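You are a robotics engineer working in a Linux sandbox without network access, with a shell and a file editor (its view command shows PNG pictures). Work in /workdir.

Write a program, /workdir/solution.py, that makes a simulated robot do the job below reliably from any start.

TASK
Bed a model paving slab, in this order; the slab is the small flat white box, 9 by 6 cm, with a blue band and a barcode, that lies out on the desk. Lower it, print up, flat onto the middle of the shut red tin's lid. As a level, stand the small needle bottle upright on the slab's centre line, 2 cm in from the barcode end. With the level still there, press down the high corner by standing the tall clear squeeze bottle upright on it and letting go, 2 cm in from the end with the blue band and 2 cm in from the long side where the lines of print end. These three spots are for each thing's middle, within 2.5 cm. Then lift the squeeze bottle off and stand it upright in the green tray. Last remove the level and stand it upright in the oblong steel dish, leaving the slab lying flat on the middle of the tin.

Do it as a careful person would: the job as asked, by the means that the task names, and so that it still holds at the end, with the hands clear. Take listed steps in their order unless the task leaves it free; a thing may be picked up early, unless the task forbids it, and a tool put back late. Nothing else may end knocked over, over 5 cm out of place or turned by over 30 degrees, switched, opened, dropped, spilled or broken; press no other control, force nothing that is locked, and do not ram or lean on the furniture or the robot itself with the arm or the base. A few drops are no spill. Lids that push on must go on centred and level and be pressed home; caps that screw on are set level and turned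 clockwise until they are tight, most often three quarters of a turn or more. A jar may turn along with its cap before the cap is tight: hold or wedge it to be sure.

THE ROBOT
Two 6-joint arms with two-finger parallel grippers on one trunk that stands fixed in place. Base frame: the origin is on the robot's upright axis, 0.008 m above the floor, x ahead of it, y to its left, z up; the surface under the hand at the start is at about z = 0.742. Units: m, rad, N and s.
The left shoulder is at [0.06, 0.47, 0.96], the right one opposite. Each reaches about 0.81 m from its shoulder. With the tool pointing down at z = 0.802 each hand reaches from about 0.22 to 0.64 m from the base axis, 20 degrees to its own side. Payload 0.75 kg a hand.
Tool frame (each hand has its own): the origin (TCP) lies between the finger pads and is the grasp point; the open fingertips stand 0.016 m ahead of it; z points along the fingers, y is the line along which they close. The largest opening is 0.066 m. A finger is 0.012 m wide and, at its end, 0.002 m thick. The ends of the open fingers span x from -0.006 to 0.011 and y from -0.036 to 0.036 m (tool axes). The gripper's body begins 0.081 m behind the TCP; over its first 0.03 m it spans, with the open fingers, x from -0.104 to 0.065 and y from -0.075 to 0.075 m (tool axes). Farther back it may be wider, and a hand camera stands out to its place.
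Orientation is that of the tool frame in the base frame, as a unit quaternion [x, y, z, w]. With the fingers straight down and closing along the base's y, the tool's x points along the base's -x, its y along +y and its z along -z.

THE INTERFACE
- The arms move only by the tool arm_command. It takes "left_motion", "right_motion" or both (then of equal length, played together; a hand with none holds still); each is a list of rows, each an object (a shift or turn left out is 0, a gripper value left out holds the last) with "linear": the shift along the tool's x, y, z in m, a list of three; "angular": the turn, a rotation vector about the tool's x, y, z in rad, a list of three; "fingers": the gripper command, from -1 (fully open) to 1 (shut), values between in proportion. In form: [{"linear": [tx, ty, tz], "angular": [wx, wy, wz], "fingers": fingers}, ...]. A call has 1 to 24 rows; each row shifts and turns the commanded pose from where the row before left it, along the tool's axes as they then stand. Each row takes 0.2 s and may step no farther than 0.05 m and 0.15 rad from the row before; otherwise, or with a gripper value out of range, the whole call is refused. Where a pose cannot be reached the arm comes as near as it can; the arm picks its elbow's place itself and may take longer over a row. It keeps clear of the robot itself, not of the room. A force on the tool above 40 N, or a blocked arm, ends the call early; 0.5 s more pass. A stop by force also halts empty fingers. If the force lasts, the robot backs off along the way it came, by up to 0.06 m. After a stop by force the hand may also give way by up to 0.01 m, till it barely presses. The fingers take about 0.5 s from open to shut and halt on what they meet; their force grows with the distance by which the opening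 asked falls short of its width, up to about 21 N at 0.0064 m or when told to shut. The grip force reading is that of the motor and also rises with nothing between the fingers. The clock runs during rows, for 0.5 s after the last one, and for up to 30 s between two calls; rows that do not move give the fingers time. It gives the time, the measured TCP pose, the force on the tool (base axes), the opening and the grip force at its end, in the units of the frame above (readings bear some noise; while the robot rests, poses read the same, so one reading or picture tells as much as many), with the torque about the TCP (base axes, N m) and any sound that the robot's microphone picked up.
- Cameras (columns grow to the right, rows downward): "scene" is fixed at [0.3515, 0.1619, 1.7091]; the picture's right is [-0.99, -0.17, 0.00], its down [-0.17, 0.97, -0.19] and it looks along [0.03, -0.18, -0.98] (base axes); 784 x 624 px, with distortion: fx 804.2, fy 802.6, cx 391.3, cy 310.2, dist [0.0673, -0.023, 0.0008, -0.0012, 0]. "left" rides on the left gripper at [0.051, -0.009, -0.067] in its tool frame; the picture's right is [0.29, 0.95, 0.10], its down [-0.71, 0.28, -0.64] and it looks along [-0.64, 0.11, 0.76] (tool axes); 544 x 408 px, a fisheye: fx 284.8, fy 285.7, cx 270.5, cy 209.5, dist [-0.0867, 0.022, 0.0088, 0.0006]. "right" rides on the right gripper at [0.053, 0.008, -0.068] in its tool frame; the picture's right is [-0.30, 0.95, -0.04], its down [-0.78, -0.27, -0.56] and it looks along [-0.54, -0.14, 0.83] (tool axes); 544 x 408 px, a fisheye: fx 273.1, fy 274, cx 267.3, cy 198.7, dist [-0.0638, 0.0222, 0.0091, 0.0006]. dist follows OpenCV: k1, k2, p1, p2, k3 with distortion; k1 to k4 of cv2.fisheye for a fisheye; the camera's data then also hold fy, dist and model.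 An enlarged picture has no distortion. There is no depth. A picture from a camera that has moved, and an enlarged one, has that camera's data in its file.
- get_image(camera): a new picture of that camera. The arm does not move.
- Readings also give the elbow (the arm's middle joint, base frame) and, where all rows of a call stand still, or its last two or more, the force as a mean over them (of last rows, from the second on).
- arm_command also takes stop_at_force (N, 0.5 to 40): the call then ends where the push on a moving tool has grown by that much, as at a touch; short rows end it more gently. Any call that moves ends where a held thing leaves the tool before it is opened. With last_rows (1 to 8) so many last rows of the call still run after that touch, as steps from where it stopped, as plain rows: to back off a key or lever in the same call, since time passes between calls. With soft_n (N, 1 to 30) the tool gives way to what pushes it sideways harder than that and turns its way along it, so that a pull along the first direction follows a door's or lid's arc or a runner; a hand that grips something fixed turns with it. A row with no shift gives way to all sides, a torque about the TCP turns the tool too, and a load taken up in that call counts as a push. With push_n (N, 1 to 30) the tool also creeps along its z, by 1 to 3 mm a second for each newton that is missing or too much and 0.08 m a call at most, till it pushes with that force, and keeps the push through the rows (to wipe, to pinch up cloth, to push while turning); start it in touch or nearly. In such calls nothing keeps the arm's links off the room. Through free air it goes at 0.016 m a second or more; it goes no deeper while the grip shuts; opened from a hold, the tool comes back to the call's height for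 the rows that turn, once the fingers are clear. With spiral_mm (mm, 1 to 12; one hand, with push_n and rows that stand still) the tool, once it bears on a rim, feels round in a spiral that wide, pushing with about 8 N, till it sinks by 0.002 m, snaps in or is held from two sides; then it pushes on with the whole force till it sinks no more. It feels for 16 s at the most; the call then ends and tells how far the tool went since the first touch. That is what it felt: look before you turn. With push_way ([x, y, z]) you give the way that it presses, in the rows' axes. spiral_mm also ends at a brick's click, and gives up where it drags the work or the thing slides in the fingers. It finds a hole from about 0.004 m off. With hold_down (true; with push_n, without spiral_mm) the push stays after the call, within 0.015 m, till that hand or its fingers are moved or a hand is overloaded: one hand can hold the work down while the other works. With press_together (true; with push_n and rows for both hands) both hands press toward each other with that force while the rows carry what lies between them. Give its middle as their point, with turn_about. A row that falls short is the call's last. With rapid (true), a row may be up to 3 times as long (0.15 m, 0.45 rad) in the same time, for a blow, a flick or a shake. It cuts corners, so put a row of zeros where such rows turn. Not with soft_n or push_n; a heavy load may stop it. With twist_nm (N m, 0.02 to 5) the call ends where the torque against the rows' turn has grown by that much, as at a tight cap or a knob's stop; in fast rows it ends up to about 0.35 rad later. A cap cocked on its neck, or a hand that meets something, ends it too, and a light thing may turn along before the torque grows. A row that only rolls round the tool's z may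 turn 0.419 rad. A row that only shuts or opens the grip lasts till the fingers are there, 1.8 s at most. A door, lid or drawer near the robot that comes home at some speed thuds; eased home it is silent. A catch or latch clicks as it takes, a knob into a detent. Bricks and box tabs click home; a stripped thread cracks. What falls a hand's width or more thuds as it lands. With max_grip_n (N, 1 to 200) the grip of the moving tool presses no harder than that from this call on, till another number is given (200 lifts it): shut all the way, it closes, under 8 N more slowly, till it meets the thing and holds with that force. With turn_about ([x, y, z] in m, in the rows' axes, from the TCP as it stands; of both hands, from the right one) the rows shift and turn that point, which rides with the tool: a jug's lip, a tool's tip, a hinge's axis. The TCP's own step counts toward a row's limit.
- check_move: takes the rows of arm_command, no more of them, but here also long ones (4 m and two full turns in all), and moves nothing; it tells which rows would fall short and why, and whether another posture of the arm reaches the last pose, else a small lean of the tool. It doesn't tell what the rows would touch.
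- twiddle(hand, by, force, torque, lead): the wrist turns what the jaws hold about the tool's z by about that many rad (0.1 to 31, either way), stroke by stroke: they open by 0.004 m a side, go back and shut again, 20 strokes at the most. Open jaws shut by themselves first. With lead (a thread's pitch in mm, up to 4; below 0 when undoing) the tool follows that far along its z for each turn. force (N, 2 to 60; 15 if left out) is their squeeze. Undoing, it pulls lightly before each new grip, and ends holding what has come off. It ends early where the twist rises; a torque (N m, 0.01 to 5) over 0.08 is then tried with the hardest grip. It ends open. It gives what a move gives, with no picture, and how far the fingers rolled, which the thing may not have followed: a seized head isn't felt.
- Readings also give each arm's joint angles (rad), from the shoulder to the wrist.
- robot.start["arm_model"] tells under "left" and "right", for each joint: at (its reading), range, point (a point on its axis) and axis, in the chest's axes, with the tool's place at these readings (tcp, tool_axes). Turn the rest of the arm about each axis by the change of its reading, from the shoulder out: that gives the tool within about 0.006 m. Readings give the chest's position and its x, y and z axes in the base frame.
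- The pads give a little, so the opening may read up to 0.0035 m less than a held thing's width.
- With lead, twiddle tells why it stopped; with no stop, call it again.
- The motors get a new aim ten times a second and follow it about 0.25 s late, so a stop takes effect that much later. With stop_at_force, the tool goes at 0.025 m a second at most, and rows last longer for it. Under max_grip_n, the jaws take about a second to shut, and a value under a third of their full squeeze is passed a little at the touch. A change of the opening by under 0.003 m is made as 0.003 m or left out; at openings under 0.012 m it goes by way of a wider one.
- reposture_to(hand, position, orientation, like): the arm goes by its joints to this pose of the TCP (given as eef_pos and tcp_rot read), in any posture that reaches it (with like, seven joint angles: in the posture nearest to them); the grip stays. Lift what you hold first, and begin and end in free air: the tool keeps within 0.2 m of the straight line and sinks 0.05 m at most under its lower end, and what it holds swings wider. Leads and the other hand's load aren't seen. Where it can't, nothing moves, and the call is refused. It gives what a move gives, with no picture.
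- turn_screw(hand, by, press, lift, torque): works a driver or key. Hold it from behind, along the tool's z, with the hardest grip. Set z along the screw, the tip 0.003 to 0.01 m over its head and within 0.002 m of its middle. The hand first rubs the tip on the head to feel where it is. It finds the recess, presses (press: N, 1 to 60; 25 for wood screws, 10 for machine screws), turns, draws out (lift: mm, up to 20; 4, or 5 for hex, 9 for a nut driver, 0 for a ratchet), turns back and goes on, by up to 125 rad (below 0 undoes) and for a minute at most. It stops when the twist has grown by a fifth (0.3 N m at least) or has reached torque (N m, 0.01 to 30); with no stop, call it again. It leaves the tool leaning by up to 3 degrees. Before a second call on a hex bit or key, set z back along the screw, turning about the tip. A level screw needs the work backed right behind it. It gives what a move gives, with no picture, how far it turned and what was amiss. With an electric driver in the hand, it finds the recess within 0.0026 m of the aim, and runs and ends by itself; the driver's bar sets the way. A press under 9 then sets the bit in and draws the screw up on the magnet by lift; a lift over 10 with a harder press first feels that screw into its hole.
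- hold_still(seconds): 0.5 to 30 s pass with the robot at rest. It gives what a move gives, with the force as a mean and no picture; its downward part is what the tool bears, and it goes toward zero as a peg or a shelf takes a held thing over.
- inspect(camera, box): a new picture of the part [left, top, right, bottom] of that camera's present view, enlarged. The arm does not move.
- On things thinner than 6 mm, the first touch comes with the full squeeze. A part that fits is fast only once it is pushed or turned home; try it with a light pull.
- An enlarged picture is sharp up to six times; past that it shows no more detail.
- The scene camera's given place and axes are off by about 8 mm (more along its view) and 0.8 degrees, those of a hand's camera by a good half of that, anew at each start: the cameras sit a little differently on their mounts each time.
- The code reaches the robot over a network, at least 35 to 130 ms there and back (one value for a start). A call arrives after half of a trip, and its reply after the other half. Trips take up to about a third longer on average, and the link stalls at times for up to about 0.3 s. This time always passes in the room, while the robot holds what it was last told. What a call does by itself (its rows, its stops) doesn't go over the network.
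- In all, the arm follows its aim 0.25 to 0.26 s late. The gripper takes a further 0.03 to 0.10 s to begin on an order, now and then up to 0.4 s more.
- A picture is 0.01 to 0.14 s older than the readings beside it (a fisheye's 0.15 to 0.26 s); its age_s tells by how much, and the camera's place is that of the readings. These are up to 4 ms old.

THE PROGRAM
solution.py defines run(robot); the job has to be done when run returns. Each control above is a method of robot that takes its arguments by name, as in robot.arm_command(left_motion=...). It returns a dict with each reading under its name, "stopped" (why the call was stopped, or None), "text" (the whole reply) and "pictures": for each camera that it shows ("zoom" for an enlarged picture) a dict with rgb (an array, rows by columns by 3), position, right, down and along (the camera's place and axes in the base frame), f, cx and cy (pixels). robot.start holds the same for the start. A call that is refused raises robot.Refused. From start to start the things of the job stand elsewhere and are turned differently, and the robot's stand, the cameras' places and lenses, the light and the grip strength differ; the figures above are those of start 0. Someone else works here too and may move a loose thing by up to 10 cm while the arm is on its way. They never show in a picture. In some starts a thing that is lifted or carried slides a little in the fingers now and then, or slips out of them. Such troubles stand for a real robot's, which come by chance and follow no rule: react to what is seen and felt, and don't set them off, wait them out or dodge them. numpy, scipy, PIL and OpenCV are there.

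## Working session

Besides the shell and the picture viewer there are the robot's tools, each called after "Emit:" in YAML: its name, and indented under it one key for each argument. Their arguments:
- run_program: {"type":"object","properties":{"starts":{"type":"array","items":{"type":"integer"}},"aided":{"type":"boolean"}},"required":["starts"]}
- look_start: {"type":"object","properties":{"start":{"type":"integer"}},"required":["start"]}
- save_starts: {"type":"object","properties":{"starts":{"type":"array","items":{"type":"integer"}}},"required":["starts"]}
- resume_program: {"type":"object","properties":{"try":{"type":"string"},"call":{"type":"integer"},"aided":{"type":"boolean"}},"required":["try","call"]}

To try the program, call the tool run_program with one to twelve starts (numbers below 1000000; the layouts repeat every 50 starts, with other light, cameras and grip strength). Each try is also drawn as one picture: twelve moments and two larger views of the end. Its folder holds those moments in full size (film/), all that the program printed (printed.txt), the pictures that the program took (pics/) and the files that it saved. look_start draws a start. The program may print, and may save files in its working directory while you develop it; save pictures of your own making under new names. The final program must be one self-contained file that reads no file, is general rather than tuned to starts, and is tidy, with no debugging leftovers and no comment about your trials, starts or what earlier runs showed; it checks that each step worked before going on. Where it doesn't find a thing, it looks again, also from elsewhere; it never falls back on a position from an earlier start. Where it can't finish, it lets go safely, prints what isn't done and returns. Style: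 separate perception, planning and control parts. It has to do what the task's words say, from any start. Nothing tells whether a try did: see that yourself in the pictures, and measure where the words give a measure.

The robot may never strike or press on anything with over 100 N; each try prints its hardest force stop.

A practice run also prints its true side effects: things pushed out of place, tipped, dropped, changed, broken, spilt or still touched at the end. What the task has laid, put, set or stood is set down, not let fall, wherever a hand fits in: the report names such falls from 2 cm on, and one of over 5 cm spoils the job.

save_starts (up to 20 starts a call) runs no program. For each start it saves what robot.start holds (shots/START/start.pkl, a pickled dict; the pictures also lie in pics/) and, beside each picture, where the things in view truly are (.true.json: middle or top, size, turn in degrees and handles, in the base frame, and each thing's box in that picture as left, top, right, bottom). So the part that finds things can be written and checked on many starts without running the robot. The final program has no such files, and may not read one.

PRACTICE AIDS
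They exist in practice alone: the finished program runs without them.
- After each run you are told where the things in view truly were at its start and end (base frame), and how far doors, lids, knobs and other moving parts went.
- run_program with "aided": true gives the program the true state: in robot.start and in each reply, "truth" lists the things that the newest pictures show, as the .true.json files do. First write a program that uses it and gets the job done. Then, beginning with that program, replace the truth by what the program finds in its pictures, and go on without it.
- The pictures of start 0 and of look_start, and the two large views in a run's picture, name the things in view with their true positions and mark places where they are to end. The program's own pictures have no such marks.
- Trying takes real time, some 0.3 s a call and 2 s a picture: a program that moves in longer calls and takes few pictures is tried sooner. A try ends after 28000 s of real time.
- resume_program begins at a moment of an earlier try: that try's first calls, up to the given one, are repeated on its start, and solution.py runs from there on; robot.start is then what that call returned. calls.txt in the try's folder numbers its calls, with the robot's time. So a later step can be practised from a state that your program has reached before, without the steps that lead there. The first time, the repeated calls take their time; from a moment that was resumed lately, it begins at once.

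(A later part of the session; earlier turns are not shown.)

```bash
cd /workdir && cat src/3_eyes.py src/4_plan.py
```

```text
class Eyes:
    """Takes pictures and keeps the world up to date with them."""
    SMALL_TURNS = np.radians([-6, -3, 0, 3, 6])

    def __init__(self, robot, world, arms):
        self.robot, self.world, self.arms = robot, world, arms
        self.fingertip_views = dict.fromkeys(arms, 0)
        self.band = 0.0  # the evidence that the slab's +y end is the blue one

    def hand_view(self, arm):
        view = View(self.robot.get_image(camera=arm.hand)['pictures'][arm.hand], arm.hand, arm.reading)
        to_camera = inv(self.world.lens(view))
        for side in (1, -1):
            view.hide(carry(to_camera, finger_points(side, arm.opening)), 5)
        return view

    def scene_view(self):
        view = View(self.robot.get_image(camera='scene')['pictures']['scene'], 'scene')
        cube = grid(*[[-0.035, 0.035]] * 3)
        for arm in self.arms.values():
            elbow, wrist, tool = arm.linkage.frames(arm.angles)
            for part in (np.r_[arm.linkage.shoulder + cube, carry(elbow, cube)],
                         np.r_[carry(elbow, cube), carry(wrist, cube)],
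                         carry(tool, hand_points(arm.lens, arm.opening))):
                view.hide(carry(inv(view.told), part), 3)
        return view

    def enlarged(self, view, point, half=0.1):
        """A new, enlarged view of what lies within about half metres of a point of the world."""
        point = carry(inv(self.world.camera(view)), point)
        half = min(half * view.focal[0] / norm(point), view.size[1] / 2)
        middle = np.clip(view.pixels(point), half, view.size - half)
        reply = self.robot.inspect(camera=view.eye, box=np.int32([*middle - half, *middle + half]).tolist())
        return View(reply['pictures']['zoom'], view.eye, view.reading, shrink=2)

    def near(self, view, shape, place, radius, turns=(0,)):
        """The best sighting of a thing within a radius of a place, as a list of one at most."""
        if isinstance(shape, Bottle) and stands(place):
            turns = (0,)
        spots = place[:2, 3] + disc(radius, 0.003)
        return sight(view, self.world.camera(view), shape, shift(*-place[:2, 3]) @ place, spots, turns, 2)[:1]

    def take_in(self, view, sightings):
        """Fuse sightings, then read which way round the slab and the needle bottle are."""
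        world = self.world
        seen, moved = world.absorb(view, sightings)
        for each in sightings:
            if each.shape is SLAB and SLAB in seen:
                self.band = band_contrast(view, each.seen) + (0 if SLAB in moved else self.band)
                if self.band < 0:
                    self.band = -self.band
                    world.rests[SLAB] = world.rests[SLAB] @ turn(z=np.pi)
            if each.shape is LEVEL and LEVEL in seen:
                angle, clarity = tether_turn(view, inv(world.camera(view)) @ world.place(LEVEL))
                if clarity > 0.45:
                    world.rests[LEVEL] = world.rests[LEVEL] @ turn(z=angle)
        return seen

    def look(self, arm, wanted=(), radius=0.015):
        """Look with a hand's camera, and farther round for wanted things; gives the things seen."""
        world, view = self.world, self.hand_view(arm)
        if arm.load:
            view.hide(carry(inv(world.lens(view)) @ arm.held, arm.load.hull), 8)
        elif arm.opening > FULL_OPENING - 0.001 and self.fingertip_views[arm.hand] < 2:
            self.fingertip_views[arm.hand] += bool(self.take_in(view, sight_fingertips(view, inv(world.lens(view)))))
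        seen = set()
        for reach, turns in ((radius, self.SMALL_TURNS), (0.012, (0,))):
            seen |= self.take_in(view, [each for shape, place in world.places().items() if shape not in seen
                                        for each in self.near(view, shape, place, reach, turns)])
        for shape in set(wanted) - seen:
            found = self.near(view, shape, world.place(shape), 0.12, np.radians(np.arange(-90, 90, 6)))
            seen |= self.take_in(view, [each for each in found if each.support > 0.8])
        return seen

    def survey(self):
        """Look over the desk with the scene camera; gives the things that weren't found."""
        world, view = self.world, self.scene_view()
        seen = self.take_in(view, [each for shape, place in world.places().items()
                                   for each in self.near(view, shape, place, 0.012, self.SMALL_TURNS)
                                   if each.support > 0.65])
        world.desk = DeskMap(view, world.camera(view))
        for shape in THINGS:
            if shape in world.rests and isinstance(shape, Bottle) and world.place(shape)[2, 3] > 0.0005:
                seen.add(shape)
            if shape not in seen and self.search(view, shape, {each: world.place(each) for each in seen}):
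                seen.add(shape)
        world.desk.leave_out(world.places())
        return [shape for shape in THINGS if shape not in seen]

    def search(self, view, shape, others):
        """Search the whole scene view for a thing, apart from where the others are."""
        world, camera = self.world, self.world.camera(view)
        spots = world.desk.likely_spots(shape)
        reach = np.min([norm(spots - arm.linkage.shoulder[:2], axis=1) for arm in self.arms.values()], axis=0)
        spots = spots[reach < 0.85]
        for other, place in others.items():
            spots = spots[other.beside(carry(inv(place), np.pad(spots, ((0, 0), (0, 1))))) > shape.width / 3]
        turns = (0,) if isinstance(shape, Bottle) else np.radians(np.arange(0, 180, 6))
        for each in sight(view, camera, shape, np.eye(4), spots, turns, 4):
            place = upright(camera @ each.seen, 0)
            if isinstance(shape, Bottle):
                close = self.enlarged(view, place[:3, 3] + 0.03 * UP)
                each = next(iter(self.near(close, shape, place, 0.009)), None)
            if each and each.support > 0.7:
                world.put(shape, place)
                if shape is SLAB:
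                    self.band = 0.0
                return shape in self.take_in(each.view, [each])
        return False


# =============================================================================
# Planning
# =============================================================================

Plan = namedtuple('Plan', 'cost hand grip place')  # grip: the tool's pose in the frame of the thing at place

HOVER = 0.11  # how far back along its fingers a hand starts and ends its way to a thing
OPENINGS = {SLAB: FULL_OPENING, PRESS: FULL_OPENING, LEVEL: 0.046}


def pointing_down(yaw, lean):
    """The tool's orientation with its camera looking toward yaw and its fingers tipped that way by lean."""
    return turn(z=yaw) @ turn(y=np.pi - lean)


def shortfall(value, wanted, scale):
    """A cost that grows as a value falls below the wanted one."""
    return (max(0.0, wanted - value) / scale) ** 2


class Planner:
    """Chooses arms, grips, places and routes among the things as they stand now."""
    BLOCK_HEIGHT, CLUTTER_HEIGHT = 0.125, 0.07

    def __init__(self, world, arms, without=None):
        self.world, self.arms = world, arms
        self.places = {shape: place for shape, place in world.places().items() if shape is not without}
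        self.stances = {}

    def gaps(self, points, moving=None):
        """How near points come to the bottles, the flat things, dark blocks and other clutter."""
        gaps = {Bottle: 1.0, Box: 1.0}
        for shape, place in self.places.items():
            if shape is not moving:
                gaps[type(shape)] = min(gaps[type(shape)], shape.distance(carry(inv(place), points)).min())
        return [*gaps.values(), *(joined(self.world.desk.gap(kind, points) - 0.004, points[:, 2] - height).min()
                                  for kind, height in (('block', self.BLOCK_HEIGHT), ('clutter', self.CLUTTER_HEIGHT)))]

    def stance_cost(self, hand, shape, tool):
        """What it costs to bring an open hand along its fingers to a pose; infinite if it can't be done."""
        key = hand, shape, np.int32(np.round(tool * 2000)).tobytes()
        if key not in self.stances:
            self.stances[key] = self.posture_cost(hand, tool)
            if np.isfinite(self.stances[key]):
                self.stances[key] += self.crowding_cost(hand, shape, tool)
        return self.stances[key]

    def posture_cost(self, hand, tool):
        postures = [self.world.angles(hand, each) for each in (tool, tool @ shift(z=-0.05), shift(z=0.035) @ tool)]
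        if not all(map(self.arms[hand].linkage.allows, postures)):
            return np.inf
        _, _, elbow, twist, wrist, roll = np.transpose(postures)
        return (shortfall(elbow.min(), 0.9, 0.25) + shortfall(wrist.min(), 0.6, 0.25) + abs(twist[0])
                + 0.15 * roll[0] ** 2 + shortfall(-abs(roll[0]), -2.4, 0.25))

    def crowding_cost(self, hand, shape, tool):
        points = hand_points(self.arms[hand].lens, OPENINGS[shape])
        body = carry(tool, points[points[:, 2] < -0.05])[:, 2].min()
        swept = np.concatenate([carry(tool @ shift(z=-back), points) for back in (0.004, 0.02, 0.045, 0.075)])
        bottles, boxes, blocks, clutter = self.gaps(swept, shape)
        if body < 0.006 or bottles < 0.003 or boxes < -0.006:
            return np.inf
        return (shortfall(bottles, 0.025, 0.007) + shortfall(boxes, 0.007, 0.004) + shortfall(body, 0.03, 0.012)
                + shortfall(blocks, 0.025, 0.008) + shortfall(clutter, 0.015, 0.012))

    def grips(self, shape, place):
        """The ways to hold a thing, with what speaks against each."""
        leans, offsets = np.radians(np.arange(-20, 41, 10)), [0]
        if shape is SLAB:
            yaws, offsets = [-np.pi / 2, np.pi / 2], [0, -0.01, 0.01, -0.02, 0.02]
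        elif stands(place):
            yaws = np.radians(np.arange(0, 360, 15))
        else:  # a lying bottle is taken aslant, so that the hand can stand it up
            yaws, leans = [np.arctan2(-place[2, 1], -place[2, 0])], np.radians([-45, -40, 50, 55, 60, 90])
        for yaw, lean, offset in grid(yaws, leans, offsets):
            grip = shift(0, offset, shape.grip_height) @ pointing_down(yaw, lean)
            tilt = np.arccos(np.clip(-(place @ grip)[2, 2], -1, 1))
            room = (shape.grip_height if stands(place) else shape.width / 2) - 0.003 - 0.005 * np.sin(tilt)
            depth = min(0.012, room / np.cos(tilt))
            yield (tilt / 0.4) ** 2 + (offset / 0.012) ** 2, grip @ pose(depth * UP - FINGERTIPS)

    def takes(self, shape, place):
        """The plans that pick a thing up at a place."""
        plans = []
        for cost, grip in self.grips(shape, place):
            for hand, arm in self.arms.items():
                own = shape.distance(carry(grip, hand_points(arm.lens, OPENINGS[shape]))).min()
                plans.append(Plan(cost + (shape is not SLAB) * shortfall(own, 0.013, 0.004)
                                  + self.stance_cost(hand, shape, place @ grip), hand, grip, place))
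        return [plan for plan in plans if np.isfinite(plan.cost)]

    def goals(self, shape, places, start):
        """Each of the places in all useful turns, with what speaks against each."""
        goals = []
        for cost, place in places:
            for angle in np.radians(np.arange(-15, 16, 7.5) if shape is SLAB else np.arange(0, 360, 15)):
                goal = pose(place[:3, 3]) @ turn(z=heading(start) + angle)
                bottles, _, blocks, _ = self.gaps(carry(goal, shape.hull), shape)
                total = cost + shortfall(bottles, 0.015, 0.004) + shortfall(blocks, 0.015, 0.008)
                if shape is SLAB:
                    total += (angle / 0.2) ** 2
                if shape is LEVEL:
                    total += self.tether_cost(goal)
                goals.append((total, goal))
        return sorted(goals, key=lambda goal: goal[0])

    def tether_cost(self, place):
        """The needle bottle's stiff tether has to clear the flat things and leave the slab's blue end free."""
        knots = carry(place, LEVEL.tether)
        cost = shortfall(self.gaps(knots, LEVEL)[1], 0.012, 0.008)
        if SLAB in self.places:
            spot = carry(self.places[SLAB], [*PRESS_SPOT, SLAB.height])
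            cost += shortfall(norm(knots[-1] - spot), 0.11, 0.025)
        return cost

    def best(self, shape, takes, goals):
        """The cheapest plan that brings a thing, taken in one of these ways, to one of the goals."""
        best = Plan(np.inf, None, None, None)
        for take in sorted(takes, key=lambda plan: plan.cost):
            for cost, goal in goals:
                if take.cost + cost >= best.cost:
                    break
                total = take.cost + cost + self.stance_cost(take.hand, shape, goal @ take.grip)
                if total < best.cost:
                    best = Plan(total, take.hand, take.grip, goal)
        return best

    def free_places(self, shape, ends, count=5):
        """Roomy places on the bare desk within easy reach of the arms that are nearest to the ends."""
        desk = self.world.desk
        spots = desk.spots[::5, ::5].reshape(-1, 2)
        spots = np.pad(spots[desk.gap('room', spots) > 0.03], ((0, 0), (0, 1)))
        room = np.min([desk.gap('room', spots)] + [other.beside(carry(inv(place), spots))
                                                   for other, place in self.places.items() if other is not shape], 0)
        shoulders = np.array([arm.linkage.shoulder[:2] for arm in self.arms.values()])
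        nearest = [shoulders[norm(shoulders - end[:2, 3], axis=1).argmin()] for end in ends]
        reach = np.max([np.abs(norm(spots[:, :2] - shoulder, axis=1) - 0.42) for shoulder in nearest], axis=0)
        chosen = []
        for index in np.argsort(np.maximum(reach, 0.1) - 2 * np.minimum(room, 0.08)):
            if room[index] > shape.width / 2 + 0.025 and all(norm(spots[index] - spot) > 0.05 for spot in chosen):
                chosen.append(spots[index])
            if len(chosen) == count:
                break
        return [pose(spot) for spot in chosen]

    def transfer(self, shape, places):
        """The plan that brings a thing to one of the places, or else to a stop on the way there."""
        start = self.places[shape]
        takes, goals = self.takes(shape, start), self.goals(shape, places, start)
        best = self.best(shape, takes, goals)
        if takes and best.cost > min(plan.cost for plan in takes) + 8:
            for stop in self.free_places(shape, [start, places[0][1]]):
                first = self.best(shape, takes, self.goals(shape, [(4, stop)], start))
                if first.cost < best.cost:
                    total = first.cost + self.best(shape, self.takes(shape, first.place), goals).cost
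                    best = first._replace(cost=total) if total < best.cost else best
        return best

    def route(self, arm, goal):
        """Legs of joint angles that lead up, across over everything in the way, and down to a pose."""
        start, points, margin = arm.tool, hand_points(arm.lens, arm.opening), 0.05
        if arm.load:
            points, margin = np.r_[points, carry(arm.held, arm.load.hull)], 0.022

        def rise(end, height):
            lifts = np.linspace(0, max(0.0, height - end[2, 3]), 6)
            return np.array([arm.angles_for(shift(z=lift) @ end) for lift in lifts])

        lowest = min(max(start[2, 3], goal[2, 3]), 0.3)
        for height in np.arange(lowest, 0.31, 0.01):
            up, down = rise(start, height), rise(goal, height)[::-1]
            across = np.linspace(up[-1], down[0], 25)
            swept = np.concatenate([carry(self.world.tool(arm.hand, angles), points) for angles in across])
            if min(swept[:, 2].min(), *self.gaps(swept)) > margin:
                break
        return [up, across, down]
```

```bash
cd /workdir && cat src/5_control.py src/6_job.py; cat dev/tail.py dev/data.py dev/common.py dev/ed.py dev/t_b.py build.sh dev/tr
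```

```text
# =============================================================================
# Control
# =============================================================================

class Trouble(Exception):
    """A step didn't go as planned; the job looks again and goes on from what it sees."""


class Lag:
    """By how much each soft joint's command must lead it, against friction and the arm's weight."""
    FRICTION = np.array([0.0027, 0.0195, 0.0085, 0.002, 0.004, 0.0033])
    SAG = np.array([0, -0.055, 0, 0, 0, 0])  # for each metre that the wrist reaches out
    AT_START = np.array([0, -0.016, 0, 0, 0, 0])

    def __init__(self, linkage):
        self.linkage, self.friction, self.bias = linkage, self.FRICTION, np.zeros(6)

    def lead(self, angles, ways):
        """The lead for joints that turn these ways (1, -1 or 0 each)."""
        out = self.linkage.upper * np.sin(angles[1]) + self.linkage.fore * np.sin(angles[1] + angles[2])
        return self.bias + out * self.SAG + ways * self.friction

    def learn(self, angles, ways, command):
        error = np.clip(command - angles - self.lead(angles, ways), -0.02, 0.02) * np.abs(ways)
        self.bias = self.bias + 0.2 * error
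        self.friction = np.clip(self.friction + 0.08 * error * ways, 0.6 * self.FRICTION, 1.6 * self.FRICTION)


class Arm:
    """One arm and its gripper, driven through the joints' friction by their readings."""
    GRIP_FORCE = 12

    def __init__(self, robot, hand, world):
        self.robot, self.hand, self.world = robot, hand, world
        self.linkage = world.linkages[hand]
        self.lag = Lag(self.linkage)
        self.read(robot.start)
        self.command = self.angles + Lag.AT_START
        self.lens = inv(self.reading) @ View(robot.start['pictures'][hand], hand).told
        self.load = self.held = None  # what is in the fingers, and its pose in the tool frame

    @property
    def tool(self):
        return self.world.tool(self.hand, self.angles)

    def read(self, reply):
        rotation = Rotation.from_quat(reply[f'{self.hand}_tcp_rot']).as_matrix()
        self.reading = pose(reply[f'{self.hand}_eef_pos'], rotation)
        self.angles = self.linkage.angles(self.reading)
        self.opening = reply[f'{self.hand}_gripper_width']

    def send(self, rows):
        for part in np.array_split(rows, -(-len(rows) // 24)):
            reply = self.robot.arm_command(**{f'{self.hand}_motion': list(part)}, max_grip_n=self.GRIP_FORCE)
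            self.read(reply)
            if reply['stopped']:
                self.command = self.angles
                raise Trouble(f"the {self.hand} arm stopped: {reply['stopped']}")

    def step(self, before, after):
        """The tool's shift and rotation vector from one set of angles to another."""
        change = inv(self.linkage.tool(before)) @ self.linkage.tool(after)
        return change[:3, 3], rotation_vector(change)

    def rows_to(self, command):
        """The rows that bring the command to these angles."""
        linear, angular = self.step(self.command, command)
        if norm(linear) > 0.048 or norm(angular) > 0.145:
            return self.rows_to((self.command + command) / 2) + self.rows_to(command)
        self.command = command
        return [{'linear': linear.tolist(), 'angular': angular.tolist()}]

    def paced(self, leg, pace):
        """A leg cut into rows of pace metres at most, easing in and out."""
        marks = [0.0]
        for before, after in zip(leg, leg[1:]):
            linear, angular = self.step(before, after)
            bend = abs(after[2] - before[2]) / min(after[2], 1.2)  # friction reads as a large force on a straight arm
            marks.append(marks[-1] + max(norm(linear), norm(angular) / 4, bend / 3) / pace)
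        rows = np.arange(int(marks[-1] + min(3.0, 4 * np.sqrt(marks[-1]))) + 1)
        speeds = np.minimum(np.minimum(rows, rows[::-1]) + 1, 4)
        reached = np.cumsum(speeds) / speeds.sum() * marks[-1]
        return np.transpose([np.interp(reached, marks, joint) for joint in np.transpose(leg)])

    def follow(self, legs, pace):
        """Lead the joints along legs of angles and let them come to rest; gives the ways they last turned."""
        before, rows, ways, run = self.angles, [], np.zeros(6), np.zeros(6)
        for leg in legs:
            for angles in self.paced([before, *leg[1:]], pace):
                new_ways = np.sign(angles - before) * (np.abs(angles - before) > 1e-4)
                if not rows:  # take up the friction first, so that all joints set off together
                    rows += self.rows_to(before + self.lag.lead(before, new_ways))
                run = np.where(new_ways == ways, run, 0) + np.abs(angles - before)
                before, ways = angles, new_ways
                rows += self.rows_to(angles + self.lag.lead(angles, ways))
        self.send(rows + [{}] * 2)
        return ways * (run > 0.008)

    def travel(self, legs, pace=0.03):
        """Follow legs through free air, and learn from how far the joints trail."""
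        ways = self.follow([leg for leg in legs if norm(leg[-1] - leg[0]) > 1e-3], pace)
        self.lag.learn(self.angles, ways, self.command)

    def angles_for(self, tool):
        """The angles for a pose, with the fingers tipped outward if it is out of reach otherwise."""
        angles = self.world.angles(self.hand, tool)
        tip = turn(0.01 * np.sin(angles[0]), -0.01 * np.cos(angles[0]))
        for _ in range(120):
            if angles[2] > Linkage.LOW[2] - 0.05:
                break
            tool = pose(tool[:3, 3], (tip @ tool)[:3, :3])
            angles = self.world.angles(self.hand, tool)
        return np.clip(angles, Linkage.LOW - 0.05, Linkage.HIGH + 0.05)

    def line(self, goal, start=None):
        """The leg that takes the tool straight to a pose."""
        start = self.tool if start is None else start
        change = inv(start) @ goal
        change = np.r_[change[:3, 3], rotation_vector(change)]
        return [self.angles_for(start @ nudge(share * change)) for share in np.linspace(0, 1, 8)]

    def miss(self, goal):
        """How far the tool is from a pose, in that pose's axes."""
        return (inv(goal) @ self.tool)[:3, 3]

    def reach(self, goal, pace=0.012):
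        """Go straight to a pose in free air, and again if the tool comes to rest off it."""
        for _ in range(3):
            self.travel([self.line(goal)], pace)
            if norm(self.miss(goal)) < 0.003:
                break

    def feel_down(self, goal):
        """Sink to a pose and a little below, until something bears the load; False if nothing does."""
        for depth in (0.004, 0.007, 0.010, 0.013):
            aim = shift(z=-depth) @ goal
            self.follow([self.line(aim)], 0.004)
            if self.tool[2, 3] - aim[2, 3] > 0.004:
                return True
        return False

    def relax(self):
        """Take the lead off the joints, so that the hand stays put when its load changes."""
        self.send(self.rows_to(self.angles + self.lag.lead(self.angles, 0)))

    def set_fingers(self, opening, rows=1):
        """Open or shut the fingers, over so many rows."""
        widths = np.clip(np.linspace(self.opening, opening, rows + 1)[1:], 0, FULL_OPENING)
        self.send([{'fingers': 1 - 2 * width / FULL_OPENING} for width in widths.tolist()] + [{}] * 2)

    def park(self):
        """Lift the hand and fold the arm beside the trunk, out of the scene camera's way."""
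        swing = -np.sign(self.linkage.shoulder[1]) * np.pi / 2
        parked = np.array([swing, -0.25, 2.05, 0, 1.34, 0])
        if np.abs(self.angles - parked).max() > 0.1:
            self.travel([[self.angles, np.r_[self.angles[0], parked[1:]], parked]], 0.035)


# =============================================================================
# The job
# =============================================================================

LEVEL_SPOT, PRESS_SPOT = (0.0, -0.025), (0.010, 0.025)  # on the slab: +y is the blue end, +x where the lines end

Step = namedtuple('Step', 'thing support spot leeway')
STEPS = (Step(SLAB, TIN, (0, 0), 0), Step(LEVEL, SLAB, LEVEL_SPOT, 0), Step(PRESS, SLAB, PRESS_SPOT, 0),
         Step(PRESS, TRAY, (0, 0), 0.03), Step(LEVEL, DISH, (0, 0), 0))


class Job:
    """Takes the steps in their order, and looks after each whether it holds."""

    def __init__(self, robot):
        chest = np.array(robot.start['chest position'])
        self.world = World({hand: Linkage(robot.start['arm_model'][hand], chest) for hand in ('left', 'right')})
        self.arms = {hand: Arm(robot, hand, self.world) for hand in self.world.linkages}
        self.eyes = Eyes(robot, self.world, self.arms)
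        self.calibrated = set()
        self.pressed = False

    def planner(self, without=None):
        return Planner(self.world, self.arms, without)

    def target(self, step):
        return self.world.place(step.support) @ shift(*step.spot, step.support.floor)

    def places_for(self, step):
        """The places that do for a step, each with its cost."""
        offsets = grid([-0.5, 0, 0.5], [-1, 0, 1]) if step.leeway else np.zeros((1, 2))
        return [(norm(offset), self.target(step) @ shift(*step.leeway * offset)) for offset in offsets]

    def holds(self, step):
        place = self.world.place(step.thing)
        return stands(place) and norm((place - self.target(step))[:3, 3]) < 0.016 + step.leeway

    def steps_left(self):
        self.pressed = self.pressed or all(map(self.holds, STEPS[:3]))
        if self.pressed:
            return [step for step in (*STEPS[3:], STEPS[0]) if not self.holds(step)]
        return [step for step in STEPS[:3] if not self.holds(step)] + list(STEPS[3:])

    def survey(self):
        for arm in self.arms.values():
            arm.park()
        missing = self.eyes.survey()
        if missing:
            raise Trouble('not found: ' + ', '.join(shape.name for shape in missing))

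    def calibrate(self, arm):
        """Look at the things from two sides, which tells how far this arm's readings are off."""
        shoulder = arm.linkage.shoulder[:2]
        spots = sorted((self.world.place(shape)[:2, 3] for shape in (TIN, SLAB, DISH)),
                       key=lambda spot: norm(spot - shoulder))
        toward = np.mean(spots[:2], axis=0) - shoulder
        spot = shoulder + unit(toward) * np.clip(norm(toward) - 0.04, 0.3, 0.5)
        for side in (-0.7, 0.7):
            tool = shift(*spot, 0.22) @ pointing_down(np.arctan2(*toward[::-1]) + side, 0)
            arm.travel(self.planner().route(arm, tool))
            if len(self.eyes.look(arm, radius=0.03 if arm.hand in self.calibrated else 0.07)) > 1:
                self.calibrated.add(arm.hand)
        if arm.hand not in self.calibrated:
            raise Trouble(f'the {arm.hand} camera shows too little')

    def confirm(self, arm, shape, expected):
        """Look whether a thing is still about where it is expected."""
        if shape not in self.eyes.look(arm, [shape]) and not isinstance(shape, Bottle):
            raise Trouble(f"the hand's camera doesn't show the {shape.name}")
        change = inv(expected) @ self.world.place(shape)
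        if norm(change[:3, 3]) > 0.015 or norm(rotation_vector(change)) > 0.35:
            raise Trouble(f'the {shape.name} has moved')

    def pick(self, arm, shape, grip):
        world, expected = self.world, self.world.place(shape)
        arm.travel(self.planner().route(arm, expected @ grip @ shift(z=-HOVER)))
        self.confirm(arm, shape, expected)
        arm.set_fingers(OPENINGS[shape])
        for back in (0.06, 0.022):
            arm.reach(world.place(shape) @ grip @ shift(z=-back))
            self.confirm(arm, shape, expected)
        tool = world.place(shape) @ grip
        above = tool @ shift(z=-0.018)
        arm.follow([arm.line(above), arm.line(tool, above)], 0.005)
        if norm(arm.miss(tool)) > 0.005:
            raise Trouble(f"the fingers don't get down beside the {shape.name}")
        arm.relax()
        arm.set_fingers(0)
        if not -0.008 < arm.opening - shape.width < 0.003:
            raise Trouble(f'the fingers missed the {shape.name}')
        slip = arm.miss(tool)
        arm.load, arm.held = shape, inv(grip @ shift(slip[0], 0, slip[2]))
        world.lose(shape)
        arm.travel([arm.line(shift(z=0.025) @ arm.tool)], 0.008)

    def put(self, arm, place, support):
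        """Carry the load to a place, which goes with its support, and set it down there."""
        world, shape = self.world, arm.load
        base = world.place(support) if support else np.eye(4)
        arm.travel(self.planner().route(arm, shift(z=0.035) @ place @ inv(arm.held)), 0.025)
        self.eyes.look(arm, [support] if support else [])
        if support:
            place = world.place(support) @ inv(base) @ place
        arm.reach(shift(z=0.01) @ place @ inv(arm.held), pace=0.008)
        if not arm.feel_down(place @ inv(arm.held)):
            raise Trouble(f'nothing bears the {shape.name}')
        arm.relax()
        world.put(shape, upright(arm.tool @ arm.held, place[2, 3]), [0.002, 0.002, 0.03])
        arm.load = None
        arm.set_fingers(OPENINGS[shape], 3)
        arm.travel([arm.line(arm.tool @ shift(z=-HOVER))], 0.012)
        self.eyes.look(arm)
        self.rise(arm)

    def rise(self, arm):
        arm.travel([arm.line(shift(z=max(0, 0.24 - arm.tool[2, 3])) @ arm.tool)], 0.02)
        if arm.opening < FULL_OPENING - 0.001:
            arm.set_fingers(FULL_OPENING)

    def take(self, step):
        plan = self.planner().transfer(step.thing, self.places_for(step))
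        if plan.hand is None:
            raise Trouble(f'no way to bring the {step.thing.name} to the {step.support.name}')
        arm = self.arms[plan.hand]
        if plan.hand not in self.calibrated:
            self.calibrate(arm)
            plan = self.planner().transfer(step.thing, self.places_for(step))
        if plan.hand == arm.hand:
            self.pick(arm, step.thing, plan.grip)
            self.put(arm, plan.place, step.support if plan.place[2, 3] > 0 else None)

    def recover(self):
        for arm in self.arms.values():
            if arm.load or arm.opening < 0.04:
                arm.load = None
                arm.set_fingers(FULL_OPENING)
            if arm.tool[2, 3] < 0.2:
                arm.travel([arm.line(arm.tool @ shift(z=-0.08))], 0.012)
                self.rise(arm)

    def work(self):
        troubles = 0
        for _ in range(14):
            try:
                self.recover()
                self.survey()
                left = self.steps_left()
                if not left:
                    print('Done.')
                    return
                self.take(left[0])
            except Trouble as trouble:
                print(str(trouble)[:90])
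                troubles += 1
                if troubles > 3:
                    return


def run(robot):
    Job(robot).work()


# ---- development logging ----
import pickle, time, traceback, functools
_run = run
_NAME = {SLAB:'boxed charge port',TIN:'red battery tin',DISH:'steel parts dish',TRAY:'green ready tray',PRESS:'nozzle cap',LEVEL:'needle cap'}
_LOG, _TXT, _TRUE, _CLOCK = [], [], {}, [0, 0]
def _say(*a):
    _TXT.append('%3d %6.1f ' % (len(_LOG) - 1, _CLOCK[0]) + ' '.join(str(x) for x in a))
def _mm(v): return np.round(np.array(v) * 1000, 1).tolist()
def _note(r):
    _CLOCK[0] = r.get('clock', _CLOCK[0])
    for t in r.get('truth') or []:
        if 'centre' in t and t['name'] in _NAME.values():
            old = _TRUE.get(t['name'])
            if old and (norm(np.subtract(old['centre'], t['centre'])) > 0.0015 or abs(old.get('tilt', 0) - t.get('tilt', 0)) > 1):
                _say('      TRUE', t['name'], t['centre'], 'yaw', t.get('yaw'), 'tilt', t.get('tilt'))
            if not old or norm(np.subtract(old['centre'], t['centre'])) > 0.0015 or abs(old.get('tilt', 0) - t.get('tilt', 0)) > 1: _TRUE[t['name']] = t
class _Spy:
    def __init__(s, robot):
        s.robot, s.start, s.Refused = robot, robot.start, robot.Refused
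        _LOG.append(('start', {}, s.start)); _note(s.start)
    def __getattr__(s, name):
        def call(**k):
            r = getattr(s.robot, name)(**k); _LOG.append((name, k, r)); _note(r)
            if r.get('stopped'): _say('STOPPED', r['stopped'])
            return r
        return call
def _wrap(cls, name, after=None, before=None):
    f = getattr(cls, name, None)
    if f is None: return
    @functools.wraps(f)
    def g(*a, **k):
        if before: before(*a, **k)
        try: r = f(*a, **k)
        except Trouble as e:
            if not hasattr(e, 'said'): e.said = 1; _say('TROUBLE', e)
            raise
        if after: after(r, *a, **k)
        return r
    setattr(cls, name, g)
def _err(w):
    return ' '.join('%s%s' % (s.name[:3], np.int32(np.round(_mm(p[:2, 3] - _TRUE[_NAME[s]]['centre'][:2]))).tolist()) for s, p in w.places().items() if _NAME[s] in _TRUE)
_S = [0]
_wrap(World, 'fuse', lambda r, *a: _S.__setitem__(0, r[0]))
_wrap(World, 'absorb', lambda r, w, v, ss: ss and _say('   see', v.eye, ' '.join('%s%s %.2f/%.2f' % (getattr(e.shape, 'name', 'tip')[:3], '!' if e.shape in r[1] else '' if e.shape in r[0] else '?', e.support, e.visible) for e in ss), 'S=%.0f' % _S[0]))
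_wrap(Eyes, 'survey', lambda r, e, *a: _say('survey missing', [s.name for s in r], 'desk %.4f' % e.world.part('desk')[0], _err(e.world)))
_wrap(Arm, 'reach', lambda r, a, goal, *x, **k: _say('  reach miss', _mm(a.miss(goal)), _mm(rotation_vector(inv(goal) @ a.tool)), 'at', _mm(a.tool[:3, 3])))
_wrap(Arm, 'follow', lambda r, a, legs, *x, **k: _say('    go', a.hand[0], 'err', _mm(a.tool[:3, 3] - a.world.tool(a.hand, legs[-1][-1])[:3, 3]), 'q', np.int32(np.round(_mm(a.angles - legs[-1][-1]))).tolist(), 'z %.1f' % (a.tool[2, 3] * 1000)))
_wrap(Arm, 'set_fingers', lambda r, a, *x, **k: _say('  fingers', x, a.opening, _mm(a.tool[:3, 3])))
_wrap(Planner, 'transfer', lambda r, p, sh, *a: _say('PLAN', sh.name, r.hand, 'cost %.1f' % r.cost, r.hand and ('lean %.0f' % np.degrees(np.arccos(-r.grip[2, 2])), _mm(r.grip[:3, 3]), 'from', _mm(p.places[sh][:3, 3]), 'to', _mm(r.place[:3, 3]))))
for _n in ('pick', 'put', 'calibrate', 'take', 'survey', 'recover'):
    _wrap(Job, _n, None, (lambda n: lambda j, *a, **k: _say(n.upper(), _err(j.world)))(_n))
_V = {}
_wrap(Eyes, 'hand_view', lambda r, *a: _V.__setitem__(0, r))
_wrap(Eyes, 'scene_view', lambda r, *a: _V.__setitem__(0, r))
def _extra(r, e, arm=None, *a, **k):
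    v, w = _V[0], e.world
    def tag(v):
        j = max(i for i, x in enumerate(_LOG) if x[0] == ('get_image' if v is _V[0] else 'inspect'))
        _LOG[j][1]['dev'] = dict(camera=w.camera(v), places={s.name: p for s, p in w.places().items()}, reading=v.reading, lens=w.lens(v), opening=arm and arm.opening, load=arm and arm.load and arm.load.name, held=arm and arm.held, desk=w.part('desk')[0])
    tag(v)
    for s in (LEVEL, PRESS):
        if s in w.rests and not (arm and arm.load):
            p = carry(w.place(s), [0, 0, s.height / 2])
            if (not arm and p[2] > s.height / 2 + 1e-4) or (arm and norm((inv(arm.tool) @ [*p, 1])[:2]) < 0.03 and norm(arm.tool[:3, 3] - p) > 0.07): tag(e.enlarged(v, p, 0.08))
_wrap(Eyes, 'look', _extra); _wrap(Eyes, 'survey', _extra)
def run(robot):
    t = time.process_time()
    try: _run(_Spy(robot))
    except Exception:
        _say(traceback.format_exc()); print(traceback.format_exc()[-400:])
    print('calls', len(_LOG), 'clock', _CLOCK[0], 'cpu %.0f' % (time.process_time() - t))
    open('trace.txt', 'w').write('\n'.join(_TXT) + '\n')
    if type(robot).__name__ != 'Replay': pickle.dump(_LOG, open('log.pkl', 'wb'))
import sys,time,glob; sys.path.insert(0,'/workdir/dev')
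from common import *; from clean import *; from tile import tile
np.set_printoptions(precision=2,suppress=True,linewidth=200)
BY={s.name:s for s in THINGS}
TN={SLAB:'boxed charge port',TIN:'red battery tin',DISH:'steel parts dish',TRAY:'green ready tray',PRESS:'nozzle cap',LEVEL:'needle cap'}
def pictures(d):
    LOG=pickle.load(open(d+'/log.pkl','rb')); T={}
    for i,(n,k,r) in enumerate(LOG):
        T={**T,**{t['name']:t for t in r.get('truth') or [] if 'centre' in t}}
        if 'dev' in k:
            P=list(r['pictures'].values())[0]
            yield dict(k['dev'],i=i,zoom=n=='inspect',eye=k['camera'],P=P,T=T,tag='%s:%d'%(d.split('start')[1],i),places={BY[a]:b for a,b in k['dev']['places'].items()})
def crop(view,c,half,size=320,marks=()):
    k=size/(2*half); M=np.array([[k,0,size/2-k*c[0]],[0,k,size/2-k*c[1]]])
    im=cv2.warpAffine(np.uint8(view.maps['rgb'][:,:,::-1]),M,(size,size),flags=cv2.INTER_CUBIC)
    for pts,col in marks:
        for p in pts: cv2.circle(im,tuple(np.int32(np.clip((M@[*p,1])*8,-1e5,1e5))),8,col,-1,cv2.LINE_AA,3)
    return im
import json,pickle,numpy as np
def truth(s):
    T={}
    for c in ['scene','left','right']:
        for t in json.load(open(f'/workdir/shots/{s}/pics/000_{c}.true.json'))['things']:
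            T.setdefault(t['name'],{}).update(t if 'centre' in t else {'top':t.get('top'),'topyaw':t.get('yaw')})
    return T
def start(s): return pickle.load(open(f'/workdir/shots/{s}/start.pkl','rb'))
class F:
    def __init__(s,n):
        import glob; s.p=glob.glob(f'/workdir/src/{n}*.py')[0] if isinstance(n,int) else n; s.s=open(s.p).read()
    def __enter__(s): return s
    def __exit__(s,*e):
        if not e[0]: open(s.p,'w').write(s.s)
    def r(s,a,b):
        assert s.s.count(a)==1,(s.s.count(a),a); s.s=s.s.replace(a,b)
    def between(s,a,b,new):
        assert s.s.count(a)==1,(s.s.count(a),a); i=s.s.index(a); j=s.s.index(b,i+1) if b else len(s.s); s.s=s.s[:i]+new+s.s[j:]
from data import *
ims=[];L=[]; sh=eval(sys.argv[1])
for s in (0,1,6,37):
    n=0
    for p in pictures(f'runs/010_start{s}'):
        if not p['zoom'] or sh not in p['places']: continue
        v=View(p['P'],p['eye']); seen=inv(p['camera'])@p['places'][sh]; m=carry(seen,[0,0,sh.height*.5]); c=v.pixels(m)
        if norm(c-v.size/2)>60: continue
        n+=1
        if n%2 and s==1: continue
        ims.append(crop(v,c,sh.height*.5*v.focal[0]/norm(m),270)); L.append(p['tag']+p['eye'])
cv2.imwrite('view/a.png',tile(ims[:28],7,None,L))
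#!/bin/bash
cd /workdir; cat src/[1-9]*.py > dev/clean.py; cat dev/clean.py dev/tail.py > dev/debug.py
if [ "$1" = final ]; then cp dev/clean.py solution.py; elif [ "$1" != dry ]; then cp dev/debug.py solution.py; fi
python -c "import ast;ast.parse(open('/workdir/dev/debug.py').read())"
#!/bin/bash
# tr run start from to [pattern-to-drop]
awk -v a=$3 -v b=$4 '$1>=a && $1<=b' /workdir/runs/$(printf %03d $1)_start$2/trace.txt | grep -v "${5:-zzzz}" | sed -E 's/^ *([0-9]+) +[0-9.]+ +/\1 /; s/, /,/g' | cut -c1-150
```

```bash
cd /workdir && export OMP_NUM_THREADS=1 && ./build.sh dry && python dev/t_b.py PRESS && cp view/a.png view/press.png && python dev/t_b.py LEVEL && cp view/a.png view/level.png; cat dev/tile.py; python -c "
import json;print(json.load(open('shots/0/pics/000_scene.true.json'))['things'])" | cut -c1-3500
```

```text
import cv2, numpy as np, sys
def tile(ims, cols, w=None, labels=None):
    out=[]
    for i,im in enumerate(ims):
        if isinstance(im,str): im=cv2.imread(im)
        if w: im=cv2.resize(im,(w,int(im.shape[0]*w/im.shape[1])),interpolation=cv2.INTER_AREA if w<im.shape[1] else cv2.INTER_CUBIC)
        im=im.copy()
        if labels: cv2.putText(im,str(labels[i]),(4,16),0,0.5,(0,0,0),3); cv2.putText(im,str(labels[i]),(4,16),0,0.5,(0,255,255),1)
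        out.append(im)
    H=max(i.shape[0] for i in out); W=max(i.shape[1] for i in out)
    rows=(len(out)+cols-1)//cols
    T=np.zeros((rows*H,cols*W,3),np.uint8)
    for i,im in enumerate(out):
        T[i//cols*H:i//cols*H+im.shape[0], i%cols*W:i%cols*W+im.shape[1]]=im
    return T
if __name__=='__main__':
    o,cols,w=sys.argv[1],int(sys.argv[2]),int(sys.argv[3])
    fs=sys.argv[4:]
    cv2.imwrite(o,tile(fs,cols,w,[f[-28:] for f in fs]))
[{'name': 'boxed charge port', 'centre': [0.39, -0.031, 0.75], 'size': [0.06, 0.09, 0.016], 'yaw': 106.0, 'tilt': 0, 'foot_top_z': [0.742, 0.758], 'box': [346, 264, 425, 321]}, {'name': 'red battery tin', 'centre': [0.375, 0.095, 0.76], 'size': [0.096, 0.128, 0.036], 'yaw': 129.0, 'tilt': 0, 'foot_top_z': [0.742, 0.778]}, {'name': 'needle bottle', 'centre': [0.447, -0.158, 0.766], 'size': [0.069, 0.032, 0.048], 'yaw': 86.0, 'tilt': 0, 'foot_top_z': [0.742, 0.79], 'box': [339, 164, 373, 214]}, {'name': 'squeeze bottle', 'centre': [0.385, 0.229, 0.785], 'size': [0.038, 0.038, 0.086], 'yaw': -57.0, 'tilt': 0, 'foot_top_z': [0.742, 0.828], 'box': [331, 491, 367, 529]}, {'name': 'green ready tray', 'top': [0.626, 0.246, 0.743], 'size': [0.11, 0.17], 'yaw': 89.0}, {'name': 'steel parts dish', 'top': [0.38, -0.151, 0.743], 'size': [0.07, 0.05], 'yaw': 103.0}, {'name': 'nozzle cap', 'centre': [0.385, 0.229, 0.837], 'size': [0.02, 0.02, 0.04], 'yaw': -57.0, 'tilt': 0, 'foot_top_z': [0.817, 0.857], 'box': [338, 503, 357, 523]}, {'name': 'needle cap', 'centre': [0.455, -0.134, 0.801], 'size': [0.016, 0.016, 0.037], 'yaw': 86.0, 'tilt': 0, 'foot_top_z': [0.782, 0.819], 'box': [339, 186, 354, 203]}, {'name': 'steel parts dish', 'centre': [0.38, -0.151, 0.748], 'size': [0.08, 0.06, 0.012], 'yaw': 103.0, 'tilt': 0, 'foot_top_z': [0.742, 0.754],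 'box': [384, 169, 436, 235]}, {'name': 'battery tin lid', 'centre': [0.376, 0.097, 0.779], 'handles': [[0.43, 0.14, 0.779]], 'moves': 'turns', 'axis': [0.62, -0.78, 0.0], 'pivot': [0.323, 0.054, 0.778], 'now': -0.0, 'shut_open': [0.0, 100.0], 'box': [313, 335, 446, 456]}, {'name': 'black flex cable', 'centre': [0.608, -0.1, 0.758], 'size': [0.049, 0.015, 0.002], 'yaw': 101.0, 'tilt': 1, 'foot_top_z': [0.757, 0.759], 'box': [216, 190, 227, 228]}, {'name': 'small parts bag', 'centre': [0.611, -0.098, 0.757], 'corners': [[0.584, -0.136, 0.756], [0.632, -0.14, 0.756], [0.638, -0.061, 0.756], [0.59, -0.057, 0.756]], 'top_z': 0.757, 'own_corners': [[0.632, -0.14, 0.756], [0.638, -0.061, 0.756], [0.59, -0.057, 0.756], [0.584, -0.136, 0.756]], 'lies_open': 1.0, 'box': [191, 175, 247, 244]}, {'name': 'green ready tray', 'centre': [0.626, 0.246, 0.752], 'size': [0.12, 0.18, 0.02], 'yaw': 89.0, 'tilt': 0, 'foot_top_z': [0.742, 0.762], 'box': [51, 422, 232, 557]}, {'name': 'large box lid', 'centre': [0.659, -0.298, 0.817], 'handles': [[0.645, -0.298, 0.866]], 'moves': 'turns', 'axis': [-0.01, -1.0, 0.0], 'pivot': [0.673, -0.336, 0.77], 'now': 103.9, 'shut_open': [0.0, 104.0], 'box': [190, -5, 215, 88]}, {'name': 'black desk speaker', 'centre': [0.61, 0.071, 0.772], 'size': [0.106, 0.06, 0.063], 'yaw': 119.0, 'tilt': 90, 'foot_top_z': [0.742, 0.801], 'box': [141, 290, 231, 394]}, {'name': 'tablet screen', 'centre': [0.659, -0.12, 0.754], 'size': [0.219, 0.159, 0.005], 'yaw': 89.0, 'tilt': 0, 'foot_top_z': [0.751, 0.756], 'box': [101, 95, 266, 283]}]
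```

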